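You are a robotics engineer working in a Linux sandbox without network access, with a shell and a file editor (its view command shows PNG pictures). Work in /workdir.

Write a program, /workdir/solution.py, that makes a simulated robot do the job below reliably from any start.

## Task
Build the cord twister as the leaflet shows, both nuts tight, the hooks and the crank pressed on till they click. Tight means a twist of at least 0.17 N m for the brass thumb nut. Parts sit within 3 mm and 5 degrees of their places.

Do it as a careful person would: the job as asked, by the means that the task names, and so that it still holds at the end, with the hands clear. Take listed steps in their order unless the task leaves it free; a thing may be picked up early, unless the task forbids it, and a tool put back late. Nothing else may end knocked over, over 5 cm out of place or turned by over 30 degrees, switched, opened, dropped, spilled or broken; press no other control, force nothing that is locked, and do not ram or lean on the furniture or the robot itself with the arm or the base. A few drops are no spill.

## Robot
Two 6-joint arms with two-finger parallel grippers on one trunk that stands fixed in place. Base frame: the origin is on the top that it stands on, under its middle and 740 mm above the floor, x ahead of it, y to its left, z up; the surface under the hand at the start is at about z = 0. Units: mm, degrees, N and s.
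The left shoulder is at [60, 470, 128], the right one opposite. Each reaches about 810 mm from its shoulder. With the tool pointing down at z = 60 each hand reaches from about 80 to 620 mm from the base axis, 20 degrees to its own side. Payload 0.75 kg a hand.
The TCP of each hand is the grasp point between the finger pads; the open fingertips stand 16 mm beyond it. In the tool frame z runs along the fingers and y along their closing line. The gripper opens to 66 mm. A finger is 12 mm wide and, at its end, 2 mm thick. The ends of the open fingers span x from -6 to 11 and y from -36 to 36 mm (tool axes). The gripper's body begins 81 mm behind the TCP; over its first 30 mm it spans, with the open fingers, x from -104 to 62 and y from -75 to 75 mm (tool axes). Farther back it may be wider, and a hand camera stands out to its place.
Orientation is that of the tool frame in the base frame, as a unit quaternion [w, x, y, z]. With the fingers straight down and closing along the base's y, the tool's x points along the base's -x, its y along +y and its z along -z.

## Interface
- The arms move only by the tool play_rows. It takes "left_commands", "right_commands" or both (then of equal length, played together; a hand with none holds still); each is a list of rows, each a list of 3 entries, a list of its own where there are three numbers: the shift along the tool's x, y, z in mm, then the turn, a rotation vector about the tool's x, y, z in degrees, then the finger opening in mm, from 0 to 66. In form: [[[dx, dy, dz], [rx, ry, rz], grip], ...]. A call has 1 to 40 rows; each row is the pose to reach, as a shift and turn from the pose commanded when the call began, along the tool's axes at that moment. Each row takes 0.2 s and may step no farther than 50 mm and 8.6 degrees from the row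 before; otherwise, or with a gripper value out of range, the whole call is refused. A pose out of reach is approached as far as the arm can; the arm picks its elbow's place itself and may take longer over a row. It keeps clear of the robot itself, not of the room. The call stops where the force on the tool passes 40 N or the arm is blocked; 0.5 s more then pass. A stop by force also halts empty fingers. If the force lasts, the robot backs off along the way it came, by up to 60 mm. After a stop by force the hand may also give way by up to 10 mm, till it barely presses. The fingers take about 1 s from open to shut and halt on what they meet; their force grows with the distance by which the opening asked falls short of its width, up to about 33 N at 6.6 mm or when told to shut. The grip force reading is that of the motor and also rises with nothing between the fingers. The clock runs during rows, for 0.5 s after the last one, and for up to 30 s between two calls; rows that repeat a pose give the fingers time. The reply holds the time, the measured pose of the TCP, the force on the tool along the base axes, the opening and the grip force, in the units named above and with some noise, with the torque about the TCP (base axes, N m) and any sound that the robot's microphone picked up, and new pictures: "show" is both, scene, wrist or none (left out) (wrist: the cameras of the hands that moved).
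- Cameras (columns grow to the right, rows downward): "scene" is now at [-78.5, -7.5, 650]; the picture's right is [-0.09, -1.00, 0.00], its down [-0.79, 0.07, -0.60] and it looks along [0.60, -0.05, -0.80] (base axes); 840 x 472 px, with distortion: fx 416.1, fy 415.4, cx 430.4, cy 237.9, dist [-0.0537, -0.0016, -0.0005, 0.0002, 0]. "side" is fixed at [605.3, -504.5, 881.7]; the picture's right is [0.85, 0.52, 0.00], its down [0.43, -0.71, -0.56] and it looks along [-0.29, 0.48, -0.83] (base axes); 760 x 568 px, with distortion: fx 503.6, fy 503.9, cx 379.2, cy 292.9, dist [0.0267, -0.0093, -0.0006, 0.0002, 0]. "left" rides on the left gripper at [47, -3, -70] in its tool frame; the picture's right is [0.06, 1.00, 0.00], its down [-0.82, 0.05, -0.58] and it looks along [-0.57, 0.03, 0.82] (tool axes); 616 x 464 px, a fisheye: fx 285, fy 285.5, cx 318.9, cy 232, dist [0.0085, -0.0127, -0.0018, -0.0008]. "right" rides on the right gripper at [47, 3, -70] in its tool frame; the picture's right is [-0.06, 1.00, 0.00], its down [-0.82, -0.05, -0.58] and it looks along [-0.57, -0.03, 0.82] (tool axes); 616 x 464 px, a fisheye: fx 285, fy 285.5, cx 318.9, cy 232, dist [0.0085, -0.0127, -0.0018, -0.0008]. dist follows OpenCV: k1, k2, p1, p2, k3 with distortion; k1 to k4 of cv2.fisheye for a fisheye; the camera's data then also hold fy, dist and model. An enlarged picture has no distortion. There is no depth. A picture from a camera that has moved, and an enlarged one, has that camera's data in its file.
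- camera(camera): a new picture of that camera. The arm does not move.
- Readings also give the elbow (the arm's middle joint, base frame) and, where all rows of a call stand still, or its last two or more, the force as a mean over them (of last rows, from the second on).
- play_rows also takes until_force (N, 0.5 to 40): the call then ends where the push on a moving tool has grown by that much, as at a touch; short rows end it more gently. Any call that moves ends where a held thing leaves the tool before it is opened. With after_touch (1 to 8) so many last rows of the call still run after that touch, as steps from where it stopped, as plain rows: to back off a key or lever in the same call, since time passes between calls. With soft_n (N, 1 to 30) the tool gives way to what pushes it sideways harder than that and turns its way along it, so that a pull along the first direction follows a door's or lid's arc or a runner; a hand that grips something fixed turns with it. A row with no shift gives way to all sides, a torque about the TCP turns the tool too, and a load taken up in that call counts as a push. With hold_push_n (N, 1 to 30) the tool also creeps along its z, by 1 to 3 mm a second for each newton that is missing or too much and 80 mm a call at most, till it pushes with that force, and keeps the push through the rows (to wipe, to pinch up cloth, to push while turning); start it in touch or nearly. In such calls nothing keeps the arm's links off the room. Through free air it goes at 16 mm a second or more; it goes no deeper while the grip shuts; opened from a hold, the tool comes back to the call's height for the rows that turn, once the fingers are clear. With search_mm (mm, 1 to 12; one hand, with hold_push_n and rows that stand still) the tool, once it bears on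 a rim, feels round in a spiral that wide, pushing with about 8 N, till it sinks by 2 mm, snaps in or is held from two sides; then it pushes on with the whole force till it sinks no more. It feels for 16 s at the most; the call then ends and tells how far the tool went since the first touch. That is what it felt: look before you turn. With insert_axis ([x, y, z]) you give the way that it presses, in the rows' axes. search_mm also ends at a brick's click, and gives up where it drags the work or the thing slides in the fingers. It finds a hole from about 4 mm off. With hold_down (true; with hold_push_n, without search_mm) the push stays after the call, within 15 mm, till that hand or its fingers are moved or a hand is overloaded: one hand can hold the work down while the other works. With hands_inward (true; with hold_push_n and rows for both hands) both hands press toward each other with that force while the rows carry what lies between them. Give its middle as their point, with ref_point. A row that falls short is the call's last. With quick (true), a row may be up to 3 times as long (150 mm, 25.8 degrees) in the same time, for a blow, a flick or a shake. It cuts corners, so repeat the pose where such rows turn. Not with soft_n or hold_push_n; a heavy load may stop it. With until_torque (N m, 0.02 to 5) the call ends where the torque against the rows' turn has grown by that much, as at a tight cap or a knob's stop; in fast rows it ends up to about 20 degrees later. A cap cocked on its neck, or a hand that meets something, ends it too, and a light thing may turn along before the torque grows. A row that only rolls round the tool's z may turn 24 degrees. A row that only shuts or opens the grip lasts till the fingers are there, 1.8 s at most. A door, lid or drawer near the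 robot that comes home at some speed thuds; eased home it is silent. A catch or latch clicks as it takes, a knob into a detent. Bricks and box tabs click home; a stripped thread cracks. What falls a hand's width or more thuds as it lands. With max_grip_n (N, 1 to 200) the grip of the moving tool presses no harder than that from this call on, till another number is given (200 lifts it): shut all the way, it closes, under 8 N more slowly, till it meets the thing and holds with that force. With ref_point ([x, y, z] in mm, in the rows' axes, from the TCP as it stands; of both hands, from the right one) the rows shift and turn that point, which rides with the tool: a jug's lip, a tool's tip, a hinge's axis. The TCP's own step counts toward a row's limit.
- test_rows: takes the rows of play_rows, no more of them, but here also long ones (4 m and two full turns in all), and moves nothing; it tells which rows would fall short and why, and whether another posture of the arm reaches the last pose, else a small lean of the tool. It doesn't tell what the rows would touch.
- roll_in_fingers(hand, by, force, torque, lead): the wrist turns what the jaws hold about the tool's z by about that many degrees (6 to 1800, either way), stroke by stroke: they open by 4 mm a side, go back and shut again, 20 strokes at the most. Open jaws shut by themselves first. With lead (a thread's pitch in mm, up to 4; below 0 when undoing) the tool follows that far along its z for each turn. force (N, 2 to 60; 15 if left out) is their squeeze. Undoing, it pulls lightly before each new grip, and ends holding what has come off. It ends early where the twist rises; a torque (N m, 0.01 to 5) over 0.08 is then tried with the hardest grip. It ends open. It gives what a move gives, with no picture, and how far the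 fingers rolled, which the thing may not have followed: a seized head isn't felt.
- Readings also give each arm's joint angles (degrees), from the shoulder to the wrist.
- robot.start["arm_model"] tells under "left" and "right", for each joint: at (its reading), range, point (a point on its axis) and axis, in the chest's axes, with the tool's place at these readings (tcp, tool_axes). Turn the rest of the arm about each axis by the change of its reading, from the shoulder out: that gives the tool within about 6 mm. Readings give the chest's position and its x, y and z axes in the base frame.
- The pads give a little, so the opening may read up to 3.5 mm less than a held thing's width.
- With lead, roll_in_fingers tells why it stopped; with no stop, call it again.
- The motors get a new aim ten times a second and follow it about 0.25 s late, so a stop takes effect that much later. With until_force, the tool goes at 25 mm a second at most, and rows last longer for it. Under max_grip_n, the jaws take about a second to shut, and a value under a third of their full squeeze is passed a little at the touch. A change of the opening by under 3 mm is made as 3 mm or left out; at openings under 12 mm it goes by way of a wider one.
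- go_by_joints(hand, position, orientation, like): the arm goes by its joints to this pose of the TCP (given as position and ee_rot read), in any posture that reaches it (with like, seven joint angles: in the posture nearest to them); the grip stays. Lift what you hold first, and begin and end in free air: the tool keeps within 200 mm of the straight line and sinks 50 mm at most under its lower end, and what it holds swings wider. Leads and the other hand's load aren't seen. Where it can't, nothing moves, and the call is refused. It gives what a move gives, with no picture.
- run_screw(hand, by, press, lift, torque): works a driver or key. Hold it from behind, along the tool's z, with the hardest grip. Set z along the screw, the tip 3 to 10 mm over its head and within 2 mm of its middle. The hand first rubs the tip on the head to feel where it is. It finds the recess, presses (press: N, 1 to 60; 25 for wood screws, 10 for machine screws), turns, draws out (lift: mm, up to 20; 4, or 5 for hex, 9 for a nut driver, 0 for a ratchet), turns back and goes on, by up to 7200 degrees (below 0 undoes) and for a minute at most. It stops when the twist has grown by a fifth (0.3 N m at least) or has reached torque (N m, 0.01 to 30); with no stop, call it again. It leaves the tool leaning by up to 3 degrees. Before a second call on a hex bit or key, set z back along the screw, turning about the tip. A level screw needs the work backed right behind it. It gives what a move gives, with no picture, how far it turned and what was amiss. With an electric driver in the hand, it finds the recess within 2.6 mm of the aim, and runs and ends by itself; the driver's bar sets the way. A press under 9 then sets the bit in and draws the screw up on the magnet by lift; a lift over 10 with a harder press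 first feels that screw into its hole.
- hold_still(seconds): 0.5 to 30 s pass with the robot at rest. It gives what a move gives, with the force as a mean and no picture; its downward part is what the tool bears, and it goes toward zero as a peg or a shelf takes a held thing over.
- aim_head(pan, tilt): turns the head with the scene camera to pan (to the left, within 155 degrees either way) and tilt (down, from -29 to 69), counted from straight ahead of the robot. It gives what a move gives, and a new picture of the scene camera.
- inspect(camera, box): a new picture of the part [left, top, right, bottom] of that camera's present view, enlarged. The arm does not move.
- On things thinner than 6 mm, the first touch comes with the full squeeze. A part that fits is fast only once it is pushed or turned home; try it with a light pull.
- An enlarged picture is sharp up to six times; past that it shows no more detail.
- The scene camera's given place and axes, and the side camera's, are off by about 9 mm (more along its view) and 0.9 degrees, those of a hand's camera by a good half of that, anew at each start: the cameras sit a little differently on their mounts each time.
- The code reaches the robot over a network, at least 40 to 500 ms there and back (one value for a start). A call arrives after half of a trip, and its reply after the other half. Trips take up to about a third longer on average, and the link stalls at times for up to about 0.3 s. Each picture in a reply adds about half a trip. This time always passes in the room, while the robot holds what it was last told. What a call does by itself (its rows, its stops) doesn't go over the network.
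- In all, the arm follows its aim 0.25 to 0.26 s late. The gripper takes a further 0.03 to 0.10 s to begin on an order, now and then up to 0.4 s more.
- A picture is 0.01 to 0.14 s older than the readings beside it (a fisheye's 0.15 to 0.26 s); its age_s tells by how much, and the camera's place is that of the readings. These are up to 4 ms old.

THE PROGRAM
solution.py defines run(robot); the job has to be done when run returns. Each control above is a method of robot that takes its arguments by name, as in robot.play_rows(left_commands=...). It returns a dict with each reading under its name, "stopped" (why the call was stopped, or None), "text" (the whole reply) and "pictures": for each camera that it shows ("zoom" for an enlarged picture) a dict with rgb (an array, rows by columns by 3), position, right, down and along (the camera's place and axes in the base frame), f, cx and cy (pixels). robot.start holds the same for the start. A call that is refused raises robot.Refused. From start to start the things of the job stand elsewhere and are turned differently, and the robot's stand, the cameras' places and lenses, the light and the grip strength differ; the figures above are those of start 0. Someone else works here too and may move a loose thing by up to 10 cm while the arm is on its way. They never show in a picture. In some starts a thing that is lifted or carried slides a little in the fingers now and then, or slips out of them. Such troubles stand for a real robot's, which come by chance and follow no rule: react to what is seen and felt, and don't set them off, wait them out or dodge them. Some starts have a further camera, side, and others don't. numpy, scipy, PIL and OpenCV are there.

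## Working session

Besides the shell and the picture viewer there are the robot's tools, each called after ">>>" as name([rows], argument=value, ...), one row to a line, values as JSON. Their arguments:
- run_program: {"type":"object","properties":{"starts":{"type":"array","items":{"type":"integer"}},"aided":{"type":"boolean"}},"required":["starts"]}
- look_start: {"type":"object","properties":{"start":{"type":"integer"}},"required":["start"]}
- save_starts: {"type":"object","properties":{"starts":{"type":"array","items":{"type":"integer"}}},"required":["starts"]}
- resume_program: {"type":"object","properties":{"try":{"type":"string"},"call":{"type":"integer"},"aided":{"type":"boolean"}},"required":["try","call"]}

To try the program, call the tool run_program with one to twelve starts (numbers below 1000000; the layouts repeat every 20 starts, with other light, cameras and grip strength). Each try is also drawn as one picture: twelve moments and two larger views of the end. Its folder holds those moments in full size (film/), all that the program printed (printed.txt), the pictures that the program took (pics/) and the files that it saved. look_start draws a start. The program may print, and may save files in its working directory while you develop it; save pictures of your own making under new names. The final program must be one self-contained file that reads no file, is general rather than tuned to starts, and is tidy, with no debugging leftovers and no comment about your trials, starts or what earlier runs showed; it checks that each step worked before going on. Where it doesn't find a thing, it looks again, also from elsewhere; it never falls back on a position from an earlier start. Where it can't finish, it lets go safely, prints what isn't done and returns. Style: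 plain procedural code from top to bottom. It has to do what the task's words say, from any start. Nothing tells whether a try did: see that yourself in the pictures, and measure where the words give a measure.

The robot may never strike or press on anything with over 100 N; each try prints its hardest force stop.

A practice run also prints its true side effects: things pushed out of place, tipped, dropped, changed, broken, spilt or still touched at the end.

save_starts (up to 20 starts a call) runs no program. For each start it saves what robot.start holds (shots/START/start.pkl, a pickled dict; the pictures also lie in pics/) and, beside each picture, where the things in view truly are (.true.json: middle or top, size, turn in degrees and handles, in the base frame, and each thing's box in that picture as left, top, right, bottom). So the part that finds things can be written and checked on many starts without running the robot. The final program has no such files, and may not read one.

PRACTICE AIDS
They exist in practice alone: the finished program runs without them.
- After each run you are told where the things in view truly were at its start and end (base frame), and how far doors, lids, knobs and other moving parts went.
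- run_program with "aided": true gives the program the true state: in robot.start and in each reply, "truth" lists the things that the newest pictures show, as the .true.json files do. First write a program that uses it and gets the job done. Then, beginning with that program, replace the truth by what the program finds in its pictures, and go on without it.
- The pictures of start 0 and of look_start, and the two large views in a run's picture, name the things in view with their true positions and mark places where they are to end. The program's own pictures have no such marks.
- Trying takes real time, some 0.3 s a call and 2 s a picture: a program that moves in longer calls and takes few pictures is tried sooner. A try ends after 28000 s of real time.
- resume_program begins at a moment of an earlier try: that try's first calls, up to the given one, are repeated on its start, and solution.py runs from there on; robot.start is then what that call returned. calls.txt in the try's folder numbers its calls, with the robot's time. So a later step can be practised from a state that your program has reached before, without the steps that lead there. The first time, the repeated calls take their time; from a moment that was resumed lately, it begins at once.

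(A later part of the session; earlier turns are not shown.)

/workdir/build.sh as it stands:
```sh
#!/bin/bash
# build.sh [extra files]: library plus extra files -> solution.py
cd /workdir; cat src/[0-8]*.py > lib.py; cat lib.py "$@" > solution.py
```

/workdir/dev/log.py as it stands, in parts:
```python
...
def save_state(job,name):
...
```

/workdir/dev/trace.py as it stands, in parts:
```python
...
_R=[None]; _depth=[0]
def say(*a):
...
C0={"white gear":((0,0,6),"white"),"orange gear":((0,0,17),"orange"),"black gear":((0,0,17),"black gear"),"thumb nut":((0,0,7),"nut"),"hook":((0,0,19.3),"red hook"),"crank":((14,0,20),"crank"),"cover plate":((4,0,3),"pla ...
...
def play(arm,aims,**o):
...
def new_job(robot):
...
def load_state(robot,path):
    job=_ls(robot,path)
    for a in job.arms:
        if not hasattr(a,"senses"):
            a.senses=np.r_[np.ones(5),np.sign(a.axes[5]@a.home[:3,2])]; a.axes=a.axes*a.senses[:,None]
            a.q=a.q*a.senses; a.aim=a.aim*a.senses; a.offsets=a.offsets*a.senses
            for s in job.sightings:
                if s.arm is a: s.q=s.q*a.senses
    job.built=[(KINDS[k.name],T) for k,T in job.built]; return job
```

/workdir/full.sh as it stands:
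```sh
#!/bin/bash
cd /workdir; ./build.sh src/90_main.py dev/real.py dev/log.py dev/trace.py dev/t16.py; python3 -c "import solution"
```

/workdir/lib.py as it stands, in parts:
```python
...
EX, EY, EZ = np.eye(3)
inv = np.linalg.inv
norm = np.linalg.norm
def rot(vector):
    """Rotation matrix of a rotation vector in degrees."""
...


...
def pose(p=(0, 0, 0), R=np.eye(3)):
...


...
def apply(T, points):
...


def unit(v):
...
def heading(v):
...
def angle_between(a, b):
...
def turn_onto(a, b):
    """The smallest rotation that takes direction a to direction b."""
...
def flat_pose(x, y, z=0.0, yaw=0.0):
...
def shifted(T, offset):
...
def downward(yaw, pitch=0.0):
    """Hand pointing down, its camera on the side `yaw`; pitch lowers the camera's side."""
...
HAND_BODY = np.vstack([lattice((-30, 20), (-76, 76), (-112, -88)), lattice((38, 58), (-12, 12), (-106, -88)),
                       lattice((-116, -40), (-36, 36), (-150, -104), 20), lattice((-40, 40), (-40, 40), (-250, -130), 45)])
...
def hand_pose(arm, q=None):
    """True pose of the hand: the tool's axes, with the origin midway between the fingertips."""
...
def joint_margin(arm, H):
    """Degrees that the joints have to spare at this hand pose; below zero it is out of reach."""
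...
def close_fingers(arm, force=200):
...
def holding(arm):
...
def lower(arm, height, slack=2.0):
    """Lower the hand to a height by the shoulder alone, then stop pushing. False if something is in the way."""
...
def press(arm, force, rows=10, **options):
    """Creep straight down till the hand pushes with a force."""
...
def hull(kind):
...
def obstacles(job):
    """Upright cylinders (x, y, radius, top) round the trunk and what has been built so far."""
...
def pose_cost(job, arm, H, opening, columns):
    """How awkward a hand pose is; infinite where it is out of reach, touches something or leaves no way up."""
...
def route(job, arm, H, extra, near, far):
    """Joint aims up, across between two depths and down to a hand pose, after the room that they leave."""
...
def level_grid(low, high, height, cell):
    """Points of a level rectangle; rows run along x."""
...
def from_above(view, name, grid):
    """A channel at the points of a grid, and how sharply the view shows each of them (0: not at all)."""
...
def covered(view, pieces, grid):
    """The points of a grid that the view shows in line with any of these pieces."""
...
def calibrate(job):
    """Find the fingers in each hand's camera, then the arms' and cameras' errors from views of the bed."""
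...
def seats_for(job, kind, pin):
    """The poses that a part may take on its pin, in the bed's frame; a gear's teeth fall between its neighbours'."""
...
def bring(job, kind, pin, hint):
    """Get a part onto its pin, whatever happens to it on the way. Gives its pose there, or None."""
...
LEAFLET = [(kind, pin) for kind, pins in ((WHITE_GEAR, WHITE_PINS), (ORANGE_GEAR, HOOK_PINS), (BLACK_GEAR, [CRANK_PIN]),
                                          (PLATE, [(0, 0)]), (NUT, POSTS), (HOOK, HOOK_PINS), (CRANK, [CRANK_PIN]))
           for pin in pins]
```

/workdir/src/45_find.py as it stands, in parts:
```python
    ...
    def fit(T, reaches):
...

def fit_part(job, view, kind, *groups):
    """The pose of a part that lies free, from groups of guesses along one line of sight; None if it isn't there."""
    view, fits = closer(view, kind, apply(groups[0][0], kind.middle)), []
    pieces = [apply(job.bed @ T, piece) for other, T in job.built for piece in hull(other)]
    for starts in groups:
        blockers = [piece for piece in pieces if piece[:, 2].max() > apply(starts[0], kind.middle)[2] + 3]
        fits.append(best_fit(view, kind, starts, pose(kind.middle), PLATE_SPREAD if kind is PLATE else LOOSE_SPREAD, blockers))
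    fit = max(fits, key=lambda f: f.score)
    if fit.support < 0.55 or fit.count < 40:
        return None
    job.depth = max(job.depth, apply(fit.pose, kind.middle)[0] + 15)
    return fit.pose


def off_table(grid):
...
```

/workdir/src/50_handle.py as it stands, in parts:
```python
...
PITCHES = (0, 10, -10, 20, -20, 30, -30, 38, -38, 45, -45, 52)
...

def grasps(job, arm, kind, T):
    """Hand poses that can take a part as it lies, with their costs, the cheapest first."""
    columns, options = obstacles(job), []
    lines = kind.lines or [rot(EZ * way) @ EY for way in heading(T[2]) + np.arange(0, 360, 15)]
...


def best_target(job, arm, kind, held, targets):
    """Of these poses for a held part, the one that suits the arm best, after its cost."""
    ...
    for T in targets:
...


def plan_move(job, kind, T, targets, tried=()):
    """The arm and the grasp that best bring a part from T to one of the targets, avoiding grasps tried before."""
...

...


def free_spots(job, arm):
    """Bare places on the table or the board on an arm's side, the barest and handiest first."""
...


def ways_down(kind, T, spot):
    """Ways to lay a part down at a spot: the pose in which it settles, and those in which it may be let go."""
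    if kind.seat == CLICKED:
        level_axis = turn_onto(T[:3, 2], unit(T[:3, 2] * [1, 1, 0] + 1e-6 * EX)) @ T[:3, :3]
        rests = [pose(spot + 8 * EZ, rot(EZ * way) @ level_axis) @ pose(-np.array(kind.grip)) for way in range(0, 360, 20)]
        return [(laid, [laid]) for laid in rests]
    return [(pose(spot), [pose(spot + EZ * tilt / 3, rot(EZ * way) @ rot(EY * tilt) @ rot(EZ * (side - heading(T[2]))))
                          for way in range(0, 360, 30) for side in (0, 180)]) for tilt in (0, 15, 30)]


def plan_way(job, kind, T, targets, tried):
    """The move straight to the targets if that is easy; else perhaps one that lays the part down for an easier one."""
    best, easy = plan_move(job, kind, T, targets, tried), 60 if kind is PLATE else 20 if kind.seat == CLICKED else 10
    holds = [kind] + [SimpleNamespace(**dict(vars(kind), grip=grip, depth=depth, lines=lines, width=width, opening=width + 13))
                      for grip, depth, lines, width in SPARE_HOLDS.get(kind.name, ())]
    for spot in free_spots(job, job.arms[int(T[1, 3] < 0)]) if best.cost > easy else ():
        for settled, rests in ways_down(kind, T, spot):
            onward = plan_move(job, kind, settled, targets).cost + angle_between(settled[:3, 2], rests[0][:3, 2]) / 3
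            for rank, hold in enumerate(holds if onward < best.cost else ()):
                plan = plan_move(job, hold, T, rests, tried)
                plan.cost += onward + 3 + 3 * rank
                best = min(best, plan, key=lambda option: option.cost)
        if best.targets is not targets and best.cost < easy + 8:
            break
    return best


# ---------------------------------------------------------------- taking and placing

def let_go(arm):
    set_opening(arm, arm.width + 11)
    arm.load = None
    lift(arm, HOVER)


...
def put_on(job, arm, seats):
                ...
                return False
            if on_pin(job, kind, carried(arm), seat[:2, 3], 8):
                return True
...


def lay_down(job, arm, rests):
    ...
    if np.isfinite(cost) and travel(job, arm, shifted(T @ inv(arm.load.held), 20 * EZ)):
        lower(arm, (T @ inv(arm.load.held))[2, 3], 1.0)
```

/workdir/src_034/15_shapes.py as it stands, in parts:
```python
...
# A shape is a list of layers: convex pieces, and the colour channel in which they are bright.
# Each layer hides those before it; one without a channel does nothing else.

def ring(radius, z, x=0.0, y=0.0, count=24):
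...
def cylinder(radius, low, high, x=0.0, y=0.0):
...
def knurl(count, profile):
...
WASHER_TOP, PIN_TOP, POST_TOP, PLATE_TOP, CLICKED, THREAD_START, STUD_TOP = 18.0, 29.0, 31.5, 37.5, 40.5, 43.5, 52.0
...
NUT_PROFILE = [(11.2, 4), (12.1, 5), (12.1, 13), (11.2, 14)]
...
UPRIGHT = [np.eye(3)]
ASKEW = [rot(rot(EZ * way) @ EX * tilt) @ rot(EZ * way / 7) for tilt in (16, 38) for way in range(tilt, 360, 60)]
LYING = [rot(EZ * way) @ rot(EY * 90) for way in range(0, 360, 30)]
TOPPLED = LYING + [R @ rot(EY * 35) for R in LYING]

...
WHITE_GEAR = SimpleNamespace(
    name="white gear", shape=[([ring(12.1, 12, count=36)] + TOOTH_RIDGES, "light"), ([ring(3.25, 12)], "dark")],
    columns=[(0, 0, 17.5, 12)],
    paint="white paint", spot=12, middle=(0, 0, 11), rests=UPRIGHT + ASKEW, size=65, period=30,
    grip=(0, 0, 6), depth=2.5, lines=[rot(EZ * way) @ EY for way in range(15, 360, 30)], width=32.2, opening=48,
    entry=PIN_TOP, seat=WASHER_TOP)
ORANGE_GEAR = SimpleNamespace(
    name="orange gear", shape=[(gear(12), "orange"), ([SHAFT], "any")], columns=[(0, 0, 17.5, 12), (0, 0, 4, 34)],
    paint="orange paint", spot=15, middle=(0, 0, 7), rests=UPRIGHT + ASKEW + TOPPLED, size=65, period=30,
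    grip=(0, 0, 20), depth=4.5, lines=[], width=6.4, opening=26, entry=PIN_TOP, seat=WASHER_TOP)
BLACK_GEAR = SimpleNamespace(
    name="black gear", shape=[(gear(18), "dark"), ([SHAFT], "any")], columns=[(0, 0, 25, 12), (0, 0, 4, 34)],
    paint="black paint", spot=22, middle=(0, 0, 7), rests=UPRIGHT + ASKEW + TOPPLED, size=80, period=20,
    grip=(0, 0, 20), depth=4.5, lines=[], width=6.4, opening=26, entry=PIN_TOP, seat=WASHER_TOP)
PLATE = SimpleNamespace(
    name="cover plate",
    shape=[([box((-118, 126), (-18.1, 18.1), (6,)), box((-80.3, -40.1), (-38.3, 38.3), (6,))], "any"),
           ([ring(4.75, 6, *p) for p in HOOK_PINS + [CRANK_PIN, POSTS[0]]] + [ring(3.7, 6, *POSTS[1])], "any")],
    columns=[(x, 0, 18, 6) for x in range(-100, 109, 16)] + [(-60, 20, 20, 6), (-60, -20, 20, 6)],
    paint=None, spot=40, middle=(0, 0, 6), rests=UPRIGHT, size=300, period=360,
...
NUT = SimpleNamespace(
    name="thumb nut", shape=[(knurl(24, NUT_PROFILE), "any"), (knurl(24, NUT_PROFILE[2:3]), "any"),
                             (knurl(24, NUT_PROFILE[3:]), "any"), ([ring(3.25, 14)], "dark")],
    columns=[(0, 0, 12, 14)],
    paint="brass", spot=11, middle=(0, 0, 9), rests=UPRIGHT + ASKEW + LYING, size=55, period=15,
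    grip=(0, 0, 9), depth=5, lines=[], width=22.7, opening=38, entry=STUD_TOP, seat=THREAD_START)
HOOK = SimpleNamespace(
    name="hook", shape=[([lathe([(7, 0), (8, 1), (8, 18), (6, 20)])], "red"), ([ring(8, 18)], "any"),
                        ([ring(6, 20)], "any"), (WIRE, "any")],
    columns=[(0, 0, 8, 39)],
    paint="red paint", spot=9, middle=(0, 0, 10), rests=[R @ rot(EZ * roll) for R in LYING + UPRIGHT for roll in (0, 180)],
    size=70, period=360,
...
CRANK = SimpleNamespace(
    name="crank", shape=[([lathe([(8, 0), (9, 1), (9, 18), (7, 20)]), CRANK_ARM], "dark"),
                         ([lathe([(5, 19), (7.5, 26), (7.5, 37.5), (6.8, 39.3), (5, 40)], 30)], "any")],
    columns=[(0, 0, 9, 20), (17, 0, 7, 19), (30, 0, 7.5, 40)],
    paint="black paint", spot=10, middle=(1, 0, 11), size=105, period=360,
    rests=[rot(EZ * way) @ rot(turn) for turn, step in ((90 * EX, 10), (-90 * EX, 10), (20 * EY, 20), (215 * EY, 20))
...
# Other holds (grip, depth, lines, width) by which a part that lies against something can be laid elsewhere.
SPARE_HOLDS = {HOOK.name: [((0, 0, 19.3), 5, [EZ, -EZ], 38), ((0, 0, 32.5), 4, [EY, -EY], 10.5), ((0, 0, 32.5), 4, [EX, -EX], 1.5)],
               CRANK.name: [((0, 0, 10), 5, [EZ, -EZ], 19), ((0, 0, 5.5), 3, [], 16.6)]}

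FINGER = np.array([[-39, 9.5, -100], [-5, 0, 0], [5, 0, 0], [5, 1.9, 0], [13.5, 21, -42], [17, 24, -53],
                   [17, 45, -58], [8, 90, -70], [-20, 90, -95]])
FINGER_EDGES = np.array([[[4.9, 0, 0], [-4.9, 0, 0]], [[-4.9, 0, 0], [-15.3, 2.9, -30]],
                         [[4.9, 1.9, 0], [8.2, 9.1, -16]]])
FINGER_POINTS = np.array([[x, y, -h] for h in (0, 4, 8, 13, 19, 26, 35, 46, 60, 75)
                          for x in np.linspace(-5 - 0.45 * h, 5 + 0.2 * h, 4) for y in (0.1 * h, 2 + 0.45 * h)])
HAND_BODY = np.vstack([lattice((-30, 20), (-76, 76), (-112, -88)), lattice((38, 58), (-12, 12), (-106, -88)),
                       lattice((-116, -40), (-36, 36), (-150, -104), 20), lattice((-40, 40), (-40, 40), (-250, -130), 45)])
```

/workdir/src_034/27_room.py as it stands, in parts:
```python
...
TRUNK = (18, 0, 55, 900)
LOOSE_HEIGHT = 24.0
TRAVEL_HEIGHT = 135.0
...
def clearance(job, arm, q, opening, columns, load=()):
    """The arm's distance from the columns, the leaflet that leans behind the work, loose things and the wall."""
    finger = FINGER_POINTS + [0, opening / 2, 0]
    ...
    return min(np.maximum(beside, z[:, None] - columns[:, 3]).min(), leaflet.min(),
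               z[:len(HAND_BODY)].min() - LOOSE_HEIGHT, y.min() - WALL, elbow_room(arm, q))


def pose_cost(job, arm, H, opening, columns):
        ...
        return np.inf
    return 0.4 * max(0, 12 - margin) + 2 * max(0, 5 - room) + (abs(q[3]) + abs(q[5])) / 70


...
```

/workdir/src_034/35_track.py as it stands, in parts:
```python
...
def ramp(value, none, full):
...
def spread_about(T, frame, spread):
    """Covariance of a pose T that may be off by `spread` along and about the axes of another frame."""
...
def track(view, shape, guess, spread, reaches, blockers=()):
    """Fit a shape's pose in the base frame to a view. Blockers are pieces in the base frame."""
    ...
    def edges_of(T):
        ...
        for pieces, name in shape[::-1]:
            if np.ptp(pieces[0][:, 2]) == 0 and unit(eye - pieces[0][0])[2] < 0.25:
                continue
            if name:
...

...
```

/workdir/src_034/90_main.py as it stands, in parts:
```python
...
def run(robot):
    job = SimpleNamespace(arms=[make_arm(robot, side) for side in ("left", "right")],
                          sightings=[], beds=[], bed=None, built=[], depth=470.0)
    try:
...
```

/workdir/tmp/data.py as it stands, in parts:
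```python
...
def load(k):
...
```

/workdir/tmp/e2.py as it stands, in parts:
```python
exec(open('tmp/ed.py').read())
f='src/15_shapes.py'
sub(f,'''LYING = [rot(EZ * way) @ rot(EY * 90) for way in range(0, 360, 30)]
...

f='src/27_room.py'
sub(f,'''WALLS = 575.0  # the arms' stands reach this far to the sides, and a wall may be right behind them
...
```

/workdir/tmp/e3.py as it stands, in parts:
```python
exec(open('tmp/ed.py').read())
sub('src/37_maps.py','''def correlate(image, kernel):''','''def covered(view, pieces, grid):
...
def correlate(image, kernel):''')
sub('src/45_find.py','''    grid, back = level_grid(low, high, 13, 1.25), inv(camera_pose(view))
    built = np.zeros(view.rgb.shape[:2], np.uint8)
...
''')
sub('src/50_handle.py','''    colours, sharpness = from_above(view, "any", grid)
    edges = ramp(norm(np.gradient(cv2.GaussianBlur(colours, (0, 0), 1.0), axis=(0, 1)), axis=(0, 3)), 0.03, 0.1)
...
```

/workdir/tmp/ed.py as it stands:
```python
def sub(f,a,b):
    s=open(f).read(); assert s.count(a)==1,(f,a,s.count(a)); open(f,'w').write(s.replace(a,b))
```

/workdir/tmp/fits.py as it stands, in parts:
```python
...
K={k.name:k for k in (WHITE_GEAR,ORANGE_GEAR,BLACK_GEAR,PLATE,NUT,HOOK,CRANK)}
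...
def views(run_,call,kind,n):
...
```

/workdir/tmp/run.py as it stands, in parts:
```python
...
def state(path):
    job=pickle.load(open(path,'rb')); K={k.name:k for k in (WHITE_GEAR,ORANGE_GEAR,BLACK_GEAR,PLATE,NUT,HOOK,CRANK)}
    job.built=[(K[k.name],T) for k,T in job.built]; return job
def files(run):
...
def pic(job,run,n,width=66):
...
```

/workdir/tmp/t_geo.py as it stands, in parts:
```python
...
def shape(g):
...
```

```bash
cd /workdir && cat > tmp/e4.py <<'E'
exec(open('tmp/ed.py').read())
# nut from both sides
sub('src/15_shapes.py','''    name="thumb nut", shape=[(knurl(24, NUT_PROFILE), "any"), (knurl(24, NUT_PROFILE[2:3]), "any"),
                             (knurl(24, NUT_PROFILE[3:]), "any"), ([ring(3.25, 14)], "dark")],
    columns=[(0, 0, 12, 14)],
    paint="brass", spot=11, middle=(0, 0, 9), rests=UPRIGHT + ASKEW + LYING, size=55, period=15,''',
'''    name="thumb nut", shape=[(knurl(24, NUT_PROFILE) + [cylinder(7, 0, 4)], "any"), (knurl(24, NUT_PROFILE[2:3]), "any"),
                             (knurl(24, NUT_PROFILE[3:]), "any"), ([ring(3.25, 14)], "dark"),
                             (knurl(24, NUT_PROFILE[1:2]), "any"), (knurl(24, NUT_PROFILE[:1]), "any"),
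                             ([ring(7, 0)], "any"), ([ring(3.25, 0)], "dark")],
    columns=[(0, 0, 12, 14)],
    paint="brass", spot=11, middle=(0, 0, 9), rests=UPRIGHT + ASKEW + LYING + UPSIDE_DOWN, size=55, period=15,''')
sub('src/15_shapes.py','''TOPPLED = LYING''','''UPSIDE_DOWN = [R @ rot(EX * 180) for R in UPRIGHT + ASKEW]
TOPPLED = LYING''')
sub('src/15_shapes.py','''# Each layer hides those before it; one without a channel does nothing else.''',
'''# Each layer hides those before it; one without a channel does nothing else. A flat layer faces away from the first.''')
sub('src/35_track.py','''            if np.ptp(pieces[0][:, 2]) == 0 and unit(eye - pieces[0][0])[2] < 0.25:
''','''            facing = 1 if pieces[0][0, 2] >= shape[0][0][0][:, 2].mean() else -1
            if np.ptp(pieces[0][:, 2]) == 0 and facing * unit(eye - pieces[0][0])[2] < 0.25:
''')
# levelled refit and litter
sub('src/45_find.py','''def fit_part(job, view, kind, *groups):''','''def litter(view, kind, T):
    """Points round a part at which the view shows other things: pegs, rims and its neighbours."""
    middle = apply(T, kind.middle)
    grid = level_grid(middle - 45, middle + 45, middle[2] - 2, 0.5)
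    colours, sharpness = from_above(view, "any", grid)
    own = covered(view, [apply(T, piece) for piece in hull(kind)], grid) | (sharpness == 0)
    free = (cv2.dilate(own, np.ones((7, 7))) == 0)[..., None] * np.ones(3)
    fine, coarse = (cv2.GaussianBlur(np.log(colours + 0.2) * free, (0, 0), blur) / (cv2.GaussianBlur(free, (0, 0), blur) + 1e-6)
                    for blur in (1, 2.5))
    return grid[norm((fine - coarse) * free, axis=2) > 0.07]


def laid_level(view, kind, fit):
    """One view hardly tells the slope of a part on its side; it lies level unless that fits much worse."""
    frame = pose(apply(fit.pose, kind.middle), rot(EZ * heading(fit.pose[:, 2])))
    if angle_between(fit.pose[:3, 2], frame[:3, 0]) > 15:
        return fit.pose
    T = pose(frame[:3, 3], turn_onto(fit.pose[:3, 2], frame[:3, 0])) @ pose(-frame[:3, 3]) @ fit.pose
    rival = track(view, kind.shape, T, spread_about(T, frame, (3, 3, 3, 6, 0.2, 6)), (7, 5, 3, 2, 1.5, 1))
    return rival.pose if rival.score > 0.72 * fit.score else fit.pose


def fit_part(job, view, kind, *groups):''')
sub('src/45_find.py','''    job.depth = max(job.depth, apply(fit.pose, kind.middle)[0] + 15)
    return fit.pose
''','''    job.depth = max(job.depth, apply(fit.pose, kind.middle)[0] + 15)
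    job.litter = litter(view, kind, fit.pose)
    return laid_level(view, kind, fit)
''')
sub('src/90_main.py','built=[], depth=470.0)','built=[], depth=470.0, litter=np.zeros((0, 3)))')
s=open('src/50_handle.py').read()
a=s.index('def grasps('); b=s.index('def best_target(')
s=s[:a]+'''def hand_round(kind, T, closing, pitch):
    """The hand pose that closes on a part along a line: level if that is nearly so, and off the table."""
    slope = 90 - angle_between(closing, EZ)
    R = rot(unit(np.cross(closing, EZ)) * (slope - np.clip(slope, -7, 7))) @ downward(heading(closing) + 90, pitch)
    room = (apply(T, kind.grip)[2] - abs(R[2, 1]) * kind.opening / 2) / -R[2, 2]
    return pose(apply(T, kind.grip), R) @ pose(EZ * np.clip(room, 1, kind.depth))


def grasps(job, kind, T, tried=(), steep=False):
    """The arms and hand poses that can take a part as it lies, after their costs, the cheapest first.
    Litter under the fingers and earlier tries count against a pose."""
    columns, options = obstacles(job), []
    lines = kind.lines or [rot(EZ * way) @ EY for way in heading(T[2]) + np.arange(0, 360, 15)]
    for closing in np.array(lines) @ T[:3, :3].T:
        slope = abs(90 - angle_between(closing, EZ))
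        for pitch in PITCHES if slope < (50 if steep else 25 if kind.lines else 7) else ():
            G = hand_round(kind, T, closing, pitch)
            across, along = np.abs(apply(inv(flat_pose(*G[:3, 3], heading(closing))), job.litter).T[:2])
            littered = (ramp(across, kind.opening / 2 + 6, kind.opening / 2) * ramp(along, 14, 7)).sum()
            distrust = sum(15 * (G[:3, 1] @ F[:3, 1]) ** 8 + 3 * (G[:3, 2] @ F[:3, 2]) ** 60
                           for F in tried if norm(G[:3, 3] - F[:3, 3]) < 20)
            cost = slope / 3 + (abs(pitch) + angle_between(G[:3, 2], -T[:3, 2])) / 15 + 6 * np.tanh(littered / 30) + distrust
            options += [(cost + pose_cost(job, arm, G, kind.opening, columns), arm, G)
                        for arm in job.arms if joint_margin(arm, shifted(G, 10 * EZ)) > 0]
    return sorted((option for option in options if np.isfinite(option[0])), key=lambda option: option[0])


'''+s[b:]
a=s.index('def plan_move('); b=s.index('def free_spots(')
s=s[:a]+'''def plan_move(job, kind, T, options, targets, limit=np.inf):
    """Which of these grasps best brings a part from T to one of the targets; its cost is infinite if none beats the limit."""
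    plan = SimpleNamespace(cost=np.inf, kind=kind, targets=targets)
    for cost, arm, G in options:
        if cost < limit:
            cost += best_target(job, arm, kind, inv(G) @ T, targets)[0]
        if cost < limit:
            limit, plan.cost, plan.arm, plan.grasp = cost, cost, arm, G
    return plan


'''+s[b:]
a=s.index('def ways_down('); b=s.index('# ---------------------------------------------------------------- taking')
s=s[:a]+'''def ways_down(kind, T, spot):
    """Ways to lay a part down at a spot: the pose in which it settles, and those in which it may be let go.
    A nut that lies upside down is turned over by way of its side."""
    if kind.seat == CLICKED or kind is NUT and T[2, 2] < -0.5:
        level_axis = turn_onto(T[:3, 2], unit(T[:3, 2] * [1, 1, 0] + 1e-6 * EX)) @ T[:3, :3]
        rests = [pose(spot + kind.spot * EZ, rot(EZ * way) @ level_axis) @ pose(-np.array(kind.grip)) for way in range(0, 360, 20)]
        return [(laid, [laid]) for laid in rests]
    return [(pose(spot), [pose(spot + EZ * tilt / 3, rot(EZ * way) @ rot(EY * tilt) @ rot(EZ * (side - heading(T[2]))))
                          for way in range(0, 360, 30) for side in (0, 180)]) for tilt in (0, 15, 30)]


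def plan_way(job, kind, T, targets, tried):
    """The move straight to the targets if that is easy; else perhaps one that lays the part down for an easier one."""
    best = plan_move(job, kind, T, grasps(job, kind, T, tried), targets)
    easy = 60 if kind is PLATE else 24 if kind.seat == CLICKED else 12
    if best.cost < easy:
        return best
    holds = [kind] + [SimpleNamespace(**dict(vars(kind), grip=grip, depth=depth, lines=lines, width=width, opening=width + 11))
                      for grip, depth, lines, width in SPARE_HOLDS[kind.name]]
    options = [grasps(job, hold, T, tried, steep=True) for hold in holds]
    for spot in (spot for arm in sorted(job.arms, key=lambda arm: -arm.sign * T[1, 3]) for spot in free_spots(job, arm)):
        for settled, rests in ways_down(kind, T, spot):
            onward = 3 + angle_between(settled[:3, 2], rests[0][:3, 2]) / 3
            onward += plan_move(job, kind, settled, grasps(job, kind, settled), targets, best.cost - onward).cost
            for rank, hold in enumerate(holds if onward < best.cost else ()):
                plan = plan_move(job, hold, T, options[rank], rests, best.cost - onward)
                plan.cost += onward + 3 * rank
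                best = min(best, plan, key=lambda option: option.cost)
        if best.targets is not targets and best.cost < easy + 6:
            break
    return best


'''+s[b:]
s=s.replace("seat[:2, 3], 8)","seat[:2, 3], 11)")
s=s.replace('''        lower(arm, (T @ inv(arm.load.held))[2, 3], 1.0)
''','''        press(arm, 2)
''')
open('src/50_handle.py','w').write(s)
s=open('src/15_shapes.py').read()
a=s.index('SPARE_HOLDS ='); b=s.index('FINGER = np')
s=s[:a]+'''SPARE_HOLDS = {
    WHITE_GEAR.name: [((0, 0, 7.5), 1, WHITE_GEAR.lines, 32.2)],
    ORANGE_GEAR.name: [((0, 0, 27), 2, [], 6.4), ((0, 0, 6), 2, WHITE_GEAR.lines, 32.2)],
    BLACK_GEAR.name: [((0, 0, 27), 2, [], 6.4), ((0, 0, 6), 2, [rot(EZ * way) @ EY for way in range(0, 360, 20)], 47.5)],
    PLATE.name: [((x, 0, 3), 3, PLATE.lines, 35.2) for x in (-3, 25, -25, 50)],
    NUT.name: [((0, 0, 10), 2, [], 22.7), ((0, 0, 7), 1, [EZ, -EZ], 12.7)],
    HOOK.name: [((0, 0, 19.3), 5, [EZ, -EZ], 38), ((0, 0, 32.5), 4, [EY, -EY], 10.5), ((0, 0, 32.5), 4, [EX, -EX], 1.5)],
    CRANK.name: [((0, 0, 10), 5, [EZ, -EZ], 19), ((0, 0, 5.5), 3, [], 16.6)]}

'''+s[b:]
open('src/15_shapes.py','w').write(s)
E
python3 tmp/e4.py && ./build.sh && sed -i 's/job.built=\[(K\[k.name\],T) for k,T in job.built\]; return job/job.built=[(K[k.name],T) for k,T in job.built]; job.litter=np.zeros((0,3)); return job/' tmp/run.py && sed -i 's/job.built=\[(KINDS\[k.name\],T) for k,T in job.built\]; return job/job.built=[(KINDS[k.name],T) for k,T in job.built]; job.litter=np.zeros((0,3)); return job/' dev/trace.py && cat > tmp/plan4.py <<'E'
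from fits import *
import time
def show(job,kind,T,n,label):
    targets=[job.bed@s for s in seats_for(job,kind,LEAFLET[n][1])]
    t0=time.time(); p=lib.plan_way(job,kind,T,targets,[])
    print(label,kind.name,'%.1f'%p.cost,np.isfinite(p.cost) and (p.arm.side,p.kind.grip,'yaw %.0f pitch %.0f roll %.0f'%(heading(p.grasp[:,1])+90,-np.degrees(np.arcsin(p.grasp[2,0])),np.degrees(np.arcsin(p.grasp[2,1]))),p.targets is not targets and (p.targets[0][:3,3].round(),round(angle_between(p.targets[0][:3,2],EZ)))),'%.1fs'%(time.time()-t0))
lib.free_spots=lambda job,arm:[np.array([x,y*arm.sign,3.]) for x,y in((280,190),(330,300),(220,260))]
if __name__=='__main__':
  for run_,call,kind,n,T in pickle.load(open('tmp/lit.pkl','rb')):
    kind=K[kind]; job,w,z=views(run_,call,kind,n); T=lib.fit_part(job,w,kind,[T]); show(job,kind,T,n,run_)
  job=state('runs/034_start39/s6.pkl'); v=pic(job,'034_start39',355); T=lib.fit_part(job,v,PLATE,[pose((320.6,-81.9,13.8),rot(EZ*167)@rot(EX*s*24)) for s in (1,-1)]); show(job,PLATE,T,6,'39')
  job=state('runs/034_start20/s7.pkl')
  show(job,NUT,pose((330,-250,20),rot(EX*179)),7,'flip'); show(job,NUT,pose((330,-250,18),rot(EX*90)),7,'side')
  job=state('runs/034_start20/s2.pkl')
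  for h in (0,90,180,270): show(job,ORANGE_GEAR,pose((330,250,26),rot(EZ*h)@rot(EX*121)),2,'toppled')
  for h in (0,90,180,270): show(job,BLACK_GEAR,pose((330,250,30),rot(EZ*h)@rot(EX*133)),5,'toppled')
E
./py tmp/plan4.py
```

```text
034_start38 white gear 2.2 ('left', (0, 0, 6), 'yaw 113 pitch -0 roll 0', False) 0.4s
034_start38 white gear 2.5 ('left', (0, 0, 6), 'yaw 114 pitch -0 roll 0', False) 0.6s
034_start20 white gear 1.7 ('left', (0, 0, 6), 'yaw 143 pitch -0 roll 0', False) 0.6s
034_start23 white gear 4.6 ('left', (0, 0, 6), 'yaw 2 pitch -0 roll 0', False) 0.5s
034_start23 white gear 3.0 ('left', (0, 0, 6), 'yaw -85 pitch -0 roll 0', False) 0.5s
034_start24 white gear 2.2 ('left', (0, 0, 6), 'yaw 131 pitch -0 roll 0', False) 0.6s
034_start41 white gear 2.1 ('left', (0, 0, 6), 'yaw 116 pitch -0 roll 0', False) 0.7s
034_start42 white gear 9.0 ('left', (0, 0, 6), 'yaw 51 pitch -0 roll 0', False) 0.6s
034_start51 white gear 11.2 ('left', (0, 0, 6), 'yaw 98 pitch -10 roll 0', False) 1.2s
034_start52 white gear 2.1 ('left', (0, 0, 6), 'yaw 186 pitch -0 roll 0', False) 0.5s
034_start56 white gear 11.9 ('left', (0, 0, 6), 'yaw 261 pitch -10 roll 0', False) 1.9s
034_start20 thumb nut 3.2 ('right', (0, 0, 9), 'yaw 269 pitch -0 roll 0', False) 1.4s
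034_start23 thumb nut 8.5 ('right', (0, 0, 9), 'yaw -89 pitch -20 roll 0', False) 0.5s
034_start24 thumb nut 4.5 ('right', (0, 0, 9), 'yaw 261 pitch 10 roll 0', False) 2.0s
034_start41 thumb nut 15.1 ('right', (0, 0, 9), 'yaw 267 pitch -0 roll 0', (array([ 280., -190.,    3.]), 0)) 18.0s
034_start41 thumb nut 6.2 ('right', (0, 0, 9), 'yaw 207 pitch -0 roll 0', False) 1.4s
034_start42 thumb nut 10.6 ('left', (0, 0, 9), 'yaw 88 pitch 45 roll 0', False) 0.2s
034_start20 hook 24.0 ('right', (0, 0, 12), 'yaw 198 pitch -10 roll 0', (array([ 282., -202.,   12.]), 90)) 3.8s
034_start23 hook 23.8 ('right', (0, 0, 12), 'yaw 196 pitch -10 roll 0', (array([ 281., -202.,   12.]), 90)) 4.5s
034_start23 hook 15.0 ('right', (0, 0, 12), 'yaw 244 pitch 45 roll 0', False) 0.2s
034_start24 hook 16.4 ('right', (0, 0, 12), 'yaw -13 pitch 45 roll 0', False) 0.2s
034_start41 hook 24.9 ('right', (0, 0, 12), 'yaw 220 pitch 10 roll 0', (array([ 286., -200.,   12.]), 90)) 3.9s
034_start42 hook 16.6 ('right', (0, 0, 12), 'yaw -45 pitch 45 roll 0', False) 0.2s
034_start51 hook 18.9 ('right', (0, 0, 12), 'yaw 153 pitch 45 roll 0', False) 0.2s
034_start52 hook 11.5 ('right', (0, 0, 12), 'yaw 92 pitch 45 roll 0', False) 0.2s
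034_start56 hook 14.9 ('left', (0, 0, 12), 'yaw 154 pitch 45 roll 0', False) 0.3s
033_start30 crank 23.9 ('right', (30, 0, 32), 'yaw 249 pitch -20 roll 0', (array([ 319., -211.,   12.]), 90)) 5.6s
033_start31 crank 24.3 ('right', (0, 0, 5.5), 'yaw -87 pitch -0 roll 0', (array([ 320., -208.,   13.]), 90)) 5.6s
033_start35 crank 18.5 ('right', (30, 0, 32), 'yaw 21 pitch 45 roll 0', False) 0.2s
034_start41 crank 24.0 ('right', (30, 0, 32), 'yaw 242 pitch -0 roll 0', (array([ 316., -215.,    9.]), 90)) 4.7s
39 cover plate 21.0 ('right', (-3, 0, 3), 'yaw 168 pitch -0 roll 17', False) 0.1s
flip thumb nut inf False 34.1s
side thumb nut 10.4 ('right', (0, 0, 9), 'yaw 270 pitch 45 roll 0', False) 0.2s
toppled orange gear inf False 24.9s
toppled orange gear inf False 22.2s
toppled orange gear inf False 24.5s
toppled orange gear inf False 25.3s
toppled black gear inf False 27.0s
toppled black gear inf False 31.3s
toppled black gear inf False 28.1s
toppled black gear inf False 29.3s
```

```bash
cd /workdir && cat > tmp/e5.py <<'E'
exec(open('tmp/ed.py').read())
sub('src/27_room.py','LOOSE_HEIGHT = 24.0','BOARD_HEIGHT, LOOSE_HEIGHT = 8.0, 29.0')
sub('src/27_room.py','z[:len(HAND_BODY)].min() - LOOSE_HEIGHT','z[:len(HAND_BODY)].min() - BOARD_HEIGHT')
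sub('src/27_room.py','the work, loose things and the wall','the work, the boards and the wall')
sub('src/27_room.py','''    return 0.4 * max(0, 12 - margin) + 2 * max(0, 5 - room) + (abs(q[3]) + abs(q[5])) / 70''',
'''    tightness = max(0, 5 - room, LOOSE_HEIGHT - apply(H, HAND_BODY)[:, 2].min())
    return 0.4 * max(0, 12 - margin) + 2 * tightness + (abs(q[3]) + abs(q[5])) / 70''')
sub('src/50_handle.py','for tilt in (0, 15, 30)]','for tilt in (0, 15, 30, 40)]')
sub('src/50_handle.py','''        rests = [pose(spot + kind.spot * EZ, rot(EZ * way) @ level_axis) @ pose(-np.array(kind.grip)) for way in range(0, 360, 20)]
        return [(laid, [laid]) for laid in rests]
''','''        rests = [pose(spot + 8 * EZ, rot(EZ * way) @ level_axis) @ pose(-np.array(kind.grip)) for way in range(0, 360, 20)]
        return [(laid, [laid]) for laid in rests]
    if kind is NUT and T[2, 2] < -0.5:
        return [(pose(spot + 13 * EZ, R), [pose(spot + 13 * EZ, R @ rot(EY * 8) @ rot(EZ * way)) for way in range(0, 360, 15)])
                for R in LYING]
''')
sub('src/50_handle.py','if kind.seat == CLICKED or kind is NUT and T[2, 2] < -0.5:','if kind.seat == CLICKED:')
E
python3 tmp/e5.py && ./build.sh && sed -i "s/in pickle.load(open('tmp\/lit.pkl','rb')):/in pickle.load(open('tmp\/lit.pkl','rb'))[14::5]:/" tmp/plan4.py && ./py tmp/plan4.py
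```

```text
034_start41 thumb nut 15.1 ('right', (0, 0, 9), 'yaw 267 pitch -0 roll 0', (array([ 280., -190.,    3.]), 0)) 19.6s
034_start23 hook 15.0 ('right', (0, 0, 12), 'yaw 244 pitch 45 roll 0', False) 0.2s
034_start52 hook 11.5 ('right', (0, 0, 12), 'yaw 92 pitch 45 roll 0', False) 0.2s
034_start41 crank 24.0 ('right', (30, 0, 32), 'yaw 242 pitch -0 roll 0', (array([ 316., -215.,    7.]), 90)) 5.3s
39 cover plate 21.0 ('right', (-3, 0, 3), 'yaw 168 pitch -0 roll 17', False) 0.1s
flip thumb nut 33.2 ('right', (0, 0, 10), 'yaw -90 pitch 45 roll 0', (array([ 280., -190.,   16.]), 98)) 85.1s
side thumb nut 10.4 ('right', (0, 0, 9), 'yaw 270 pitch 45 roll 0', False) 0.2s
toppled orange gear 27.3 ('left', (0, 0, 20), 'yaw -90 pitch 45 roll 0', (array([220., 260.,  16.]), 40)) 32.9s
toppled orange gear 28.3 ('left', (0, 0, 20), 'yaw 0 pitch 45 roll 0', (array([220., 260.,  16.]), 40)) 32.1s
toppled orange gear 27.6 ('left', (0, 0, 20), 'yaw 90 pitch 45 roll 0', (array([220., 260.,  16.]), 40)) 33.6s
toppled orange gear 27.8 ('left', (0, 0, 20), 'yaw 180 pitch 45 roll 0', (array([220., 260.,  16.]), 40)) 33.3s
toppled black gear 43.0 ('left', (0, 0, 20), 'yaw -90 pitch 52 roll 0', (array([330., 300.,  16.]), 40)) 39.7s
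toppled black gear 44.1 ('left', (0, 0, 20), 'yaw 0 pitch 52 roll 0', (array([330., 300.,  16.]), 40)) 38.6s
toppled black gear 43.6 ('left', (0, 0, 20), 'yaw 90 pitch 52 roll 0', (array([330., 300.,  16.]), 40)) 38.5s
toppled black gear 43.8 ('left', (0, 0, 20), 'yaw 180 pitch 52 roll 0', (array([330., 300.,  16.]), 40)) 38.4s
```

```bash
cd /workdir && cat > dev/t17.py <<'E'
_rng=[None]; _drop=[False]
_mo=move_over
def move_over(job,arm,H):
    if _drop[0] and holding(arm):
        _drop[0]=False; kind=arm.load.kind
        aims=route(job,arm,H,0,0,900)[1]; k=int(len(aims)*_rng[0].uniform(.2,1))
        play(arm,aims[:max(1,k-3)]); arm.opening=min(66,arm.width+14); play(arm,(aims+[aims[-1]]*3)[max(1,k-3):max(1,k-3)+3]); close_fingers(arm)
        arm.robot.camera(camera="scene"); p=hand_pose(arm)[:3,3]
        ts=sorted((t for t in _R[0].truth if C0[kind.name][1] in t["name"]),key=lambda t:norm(t["centre"][:2]-p[:2]))
        say("#### DROP",kind.name,"from",p,"bed-local",apply(inv(job.bed),p),[(t["centre"],t["tilt"]) for t in ts[:2]])
        return False
    return _mo(job,arm,H)
def main(robot):
    job=new_job(robot); job.litter=np.zeros((0,3))
    _rng[0]=np.random.default_rng(int(abs(robot.start["left_position"][0]*10)))
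    calibrate(job); save_state(job,"s0.pkl")
    for n,(kind,pin) in enumerate(LEAFLET):
        _drop[0]=n in (1,3,5,6,7,8,10,11,12)
        T=bring(job,kind,pin,None)
        if T is None: print("FAIL",kind.name,end="; ")
        else: job.built.append((kind,flat_pose(*pin,kind.seat,0)))
        save_state(job,"s%d.pkl"%(n+1))
E
./build.sh dev/log.py dev/trace.py dev/t17.py && python3 -c "import solution"
```

```text
(no output)
```

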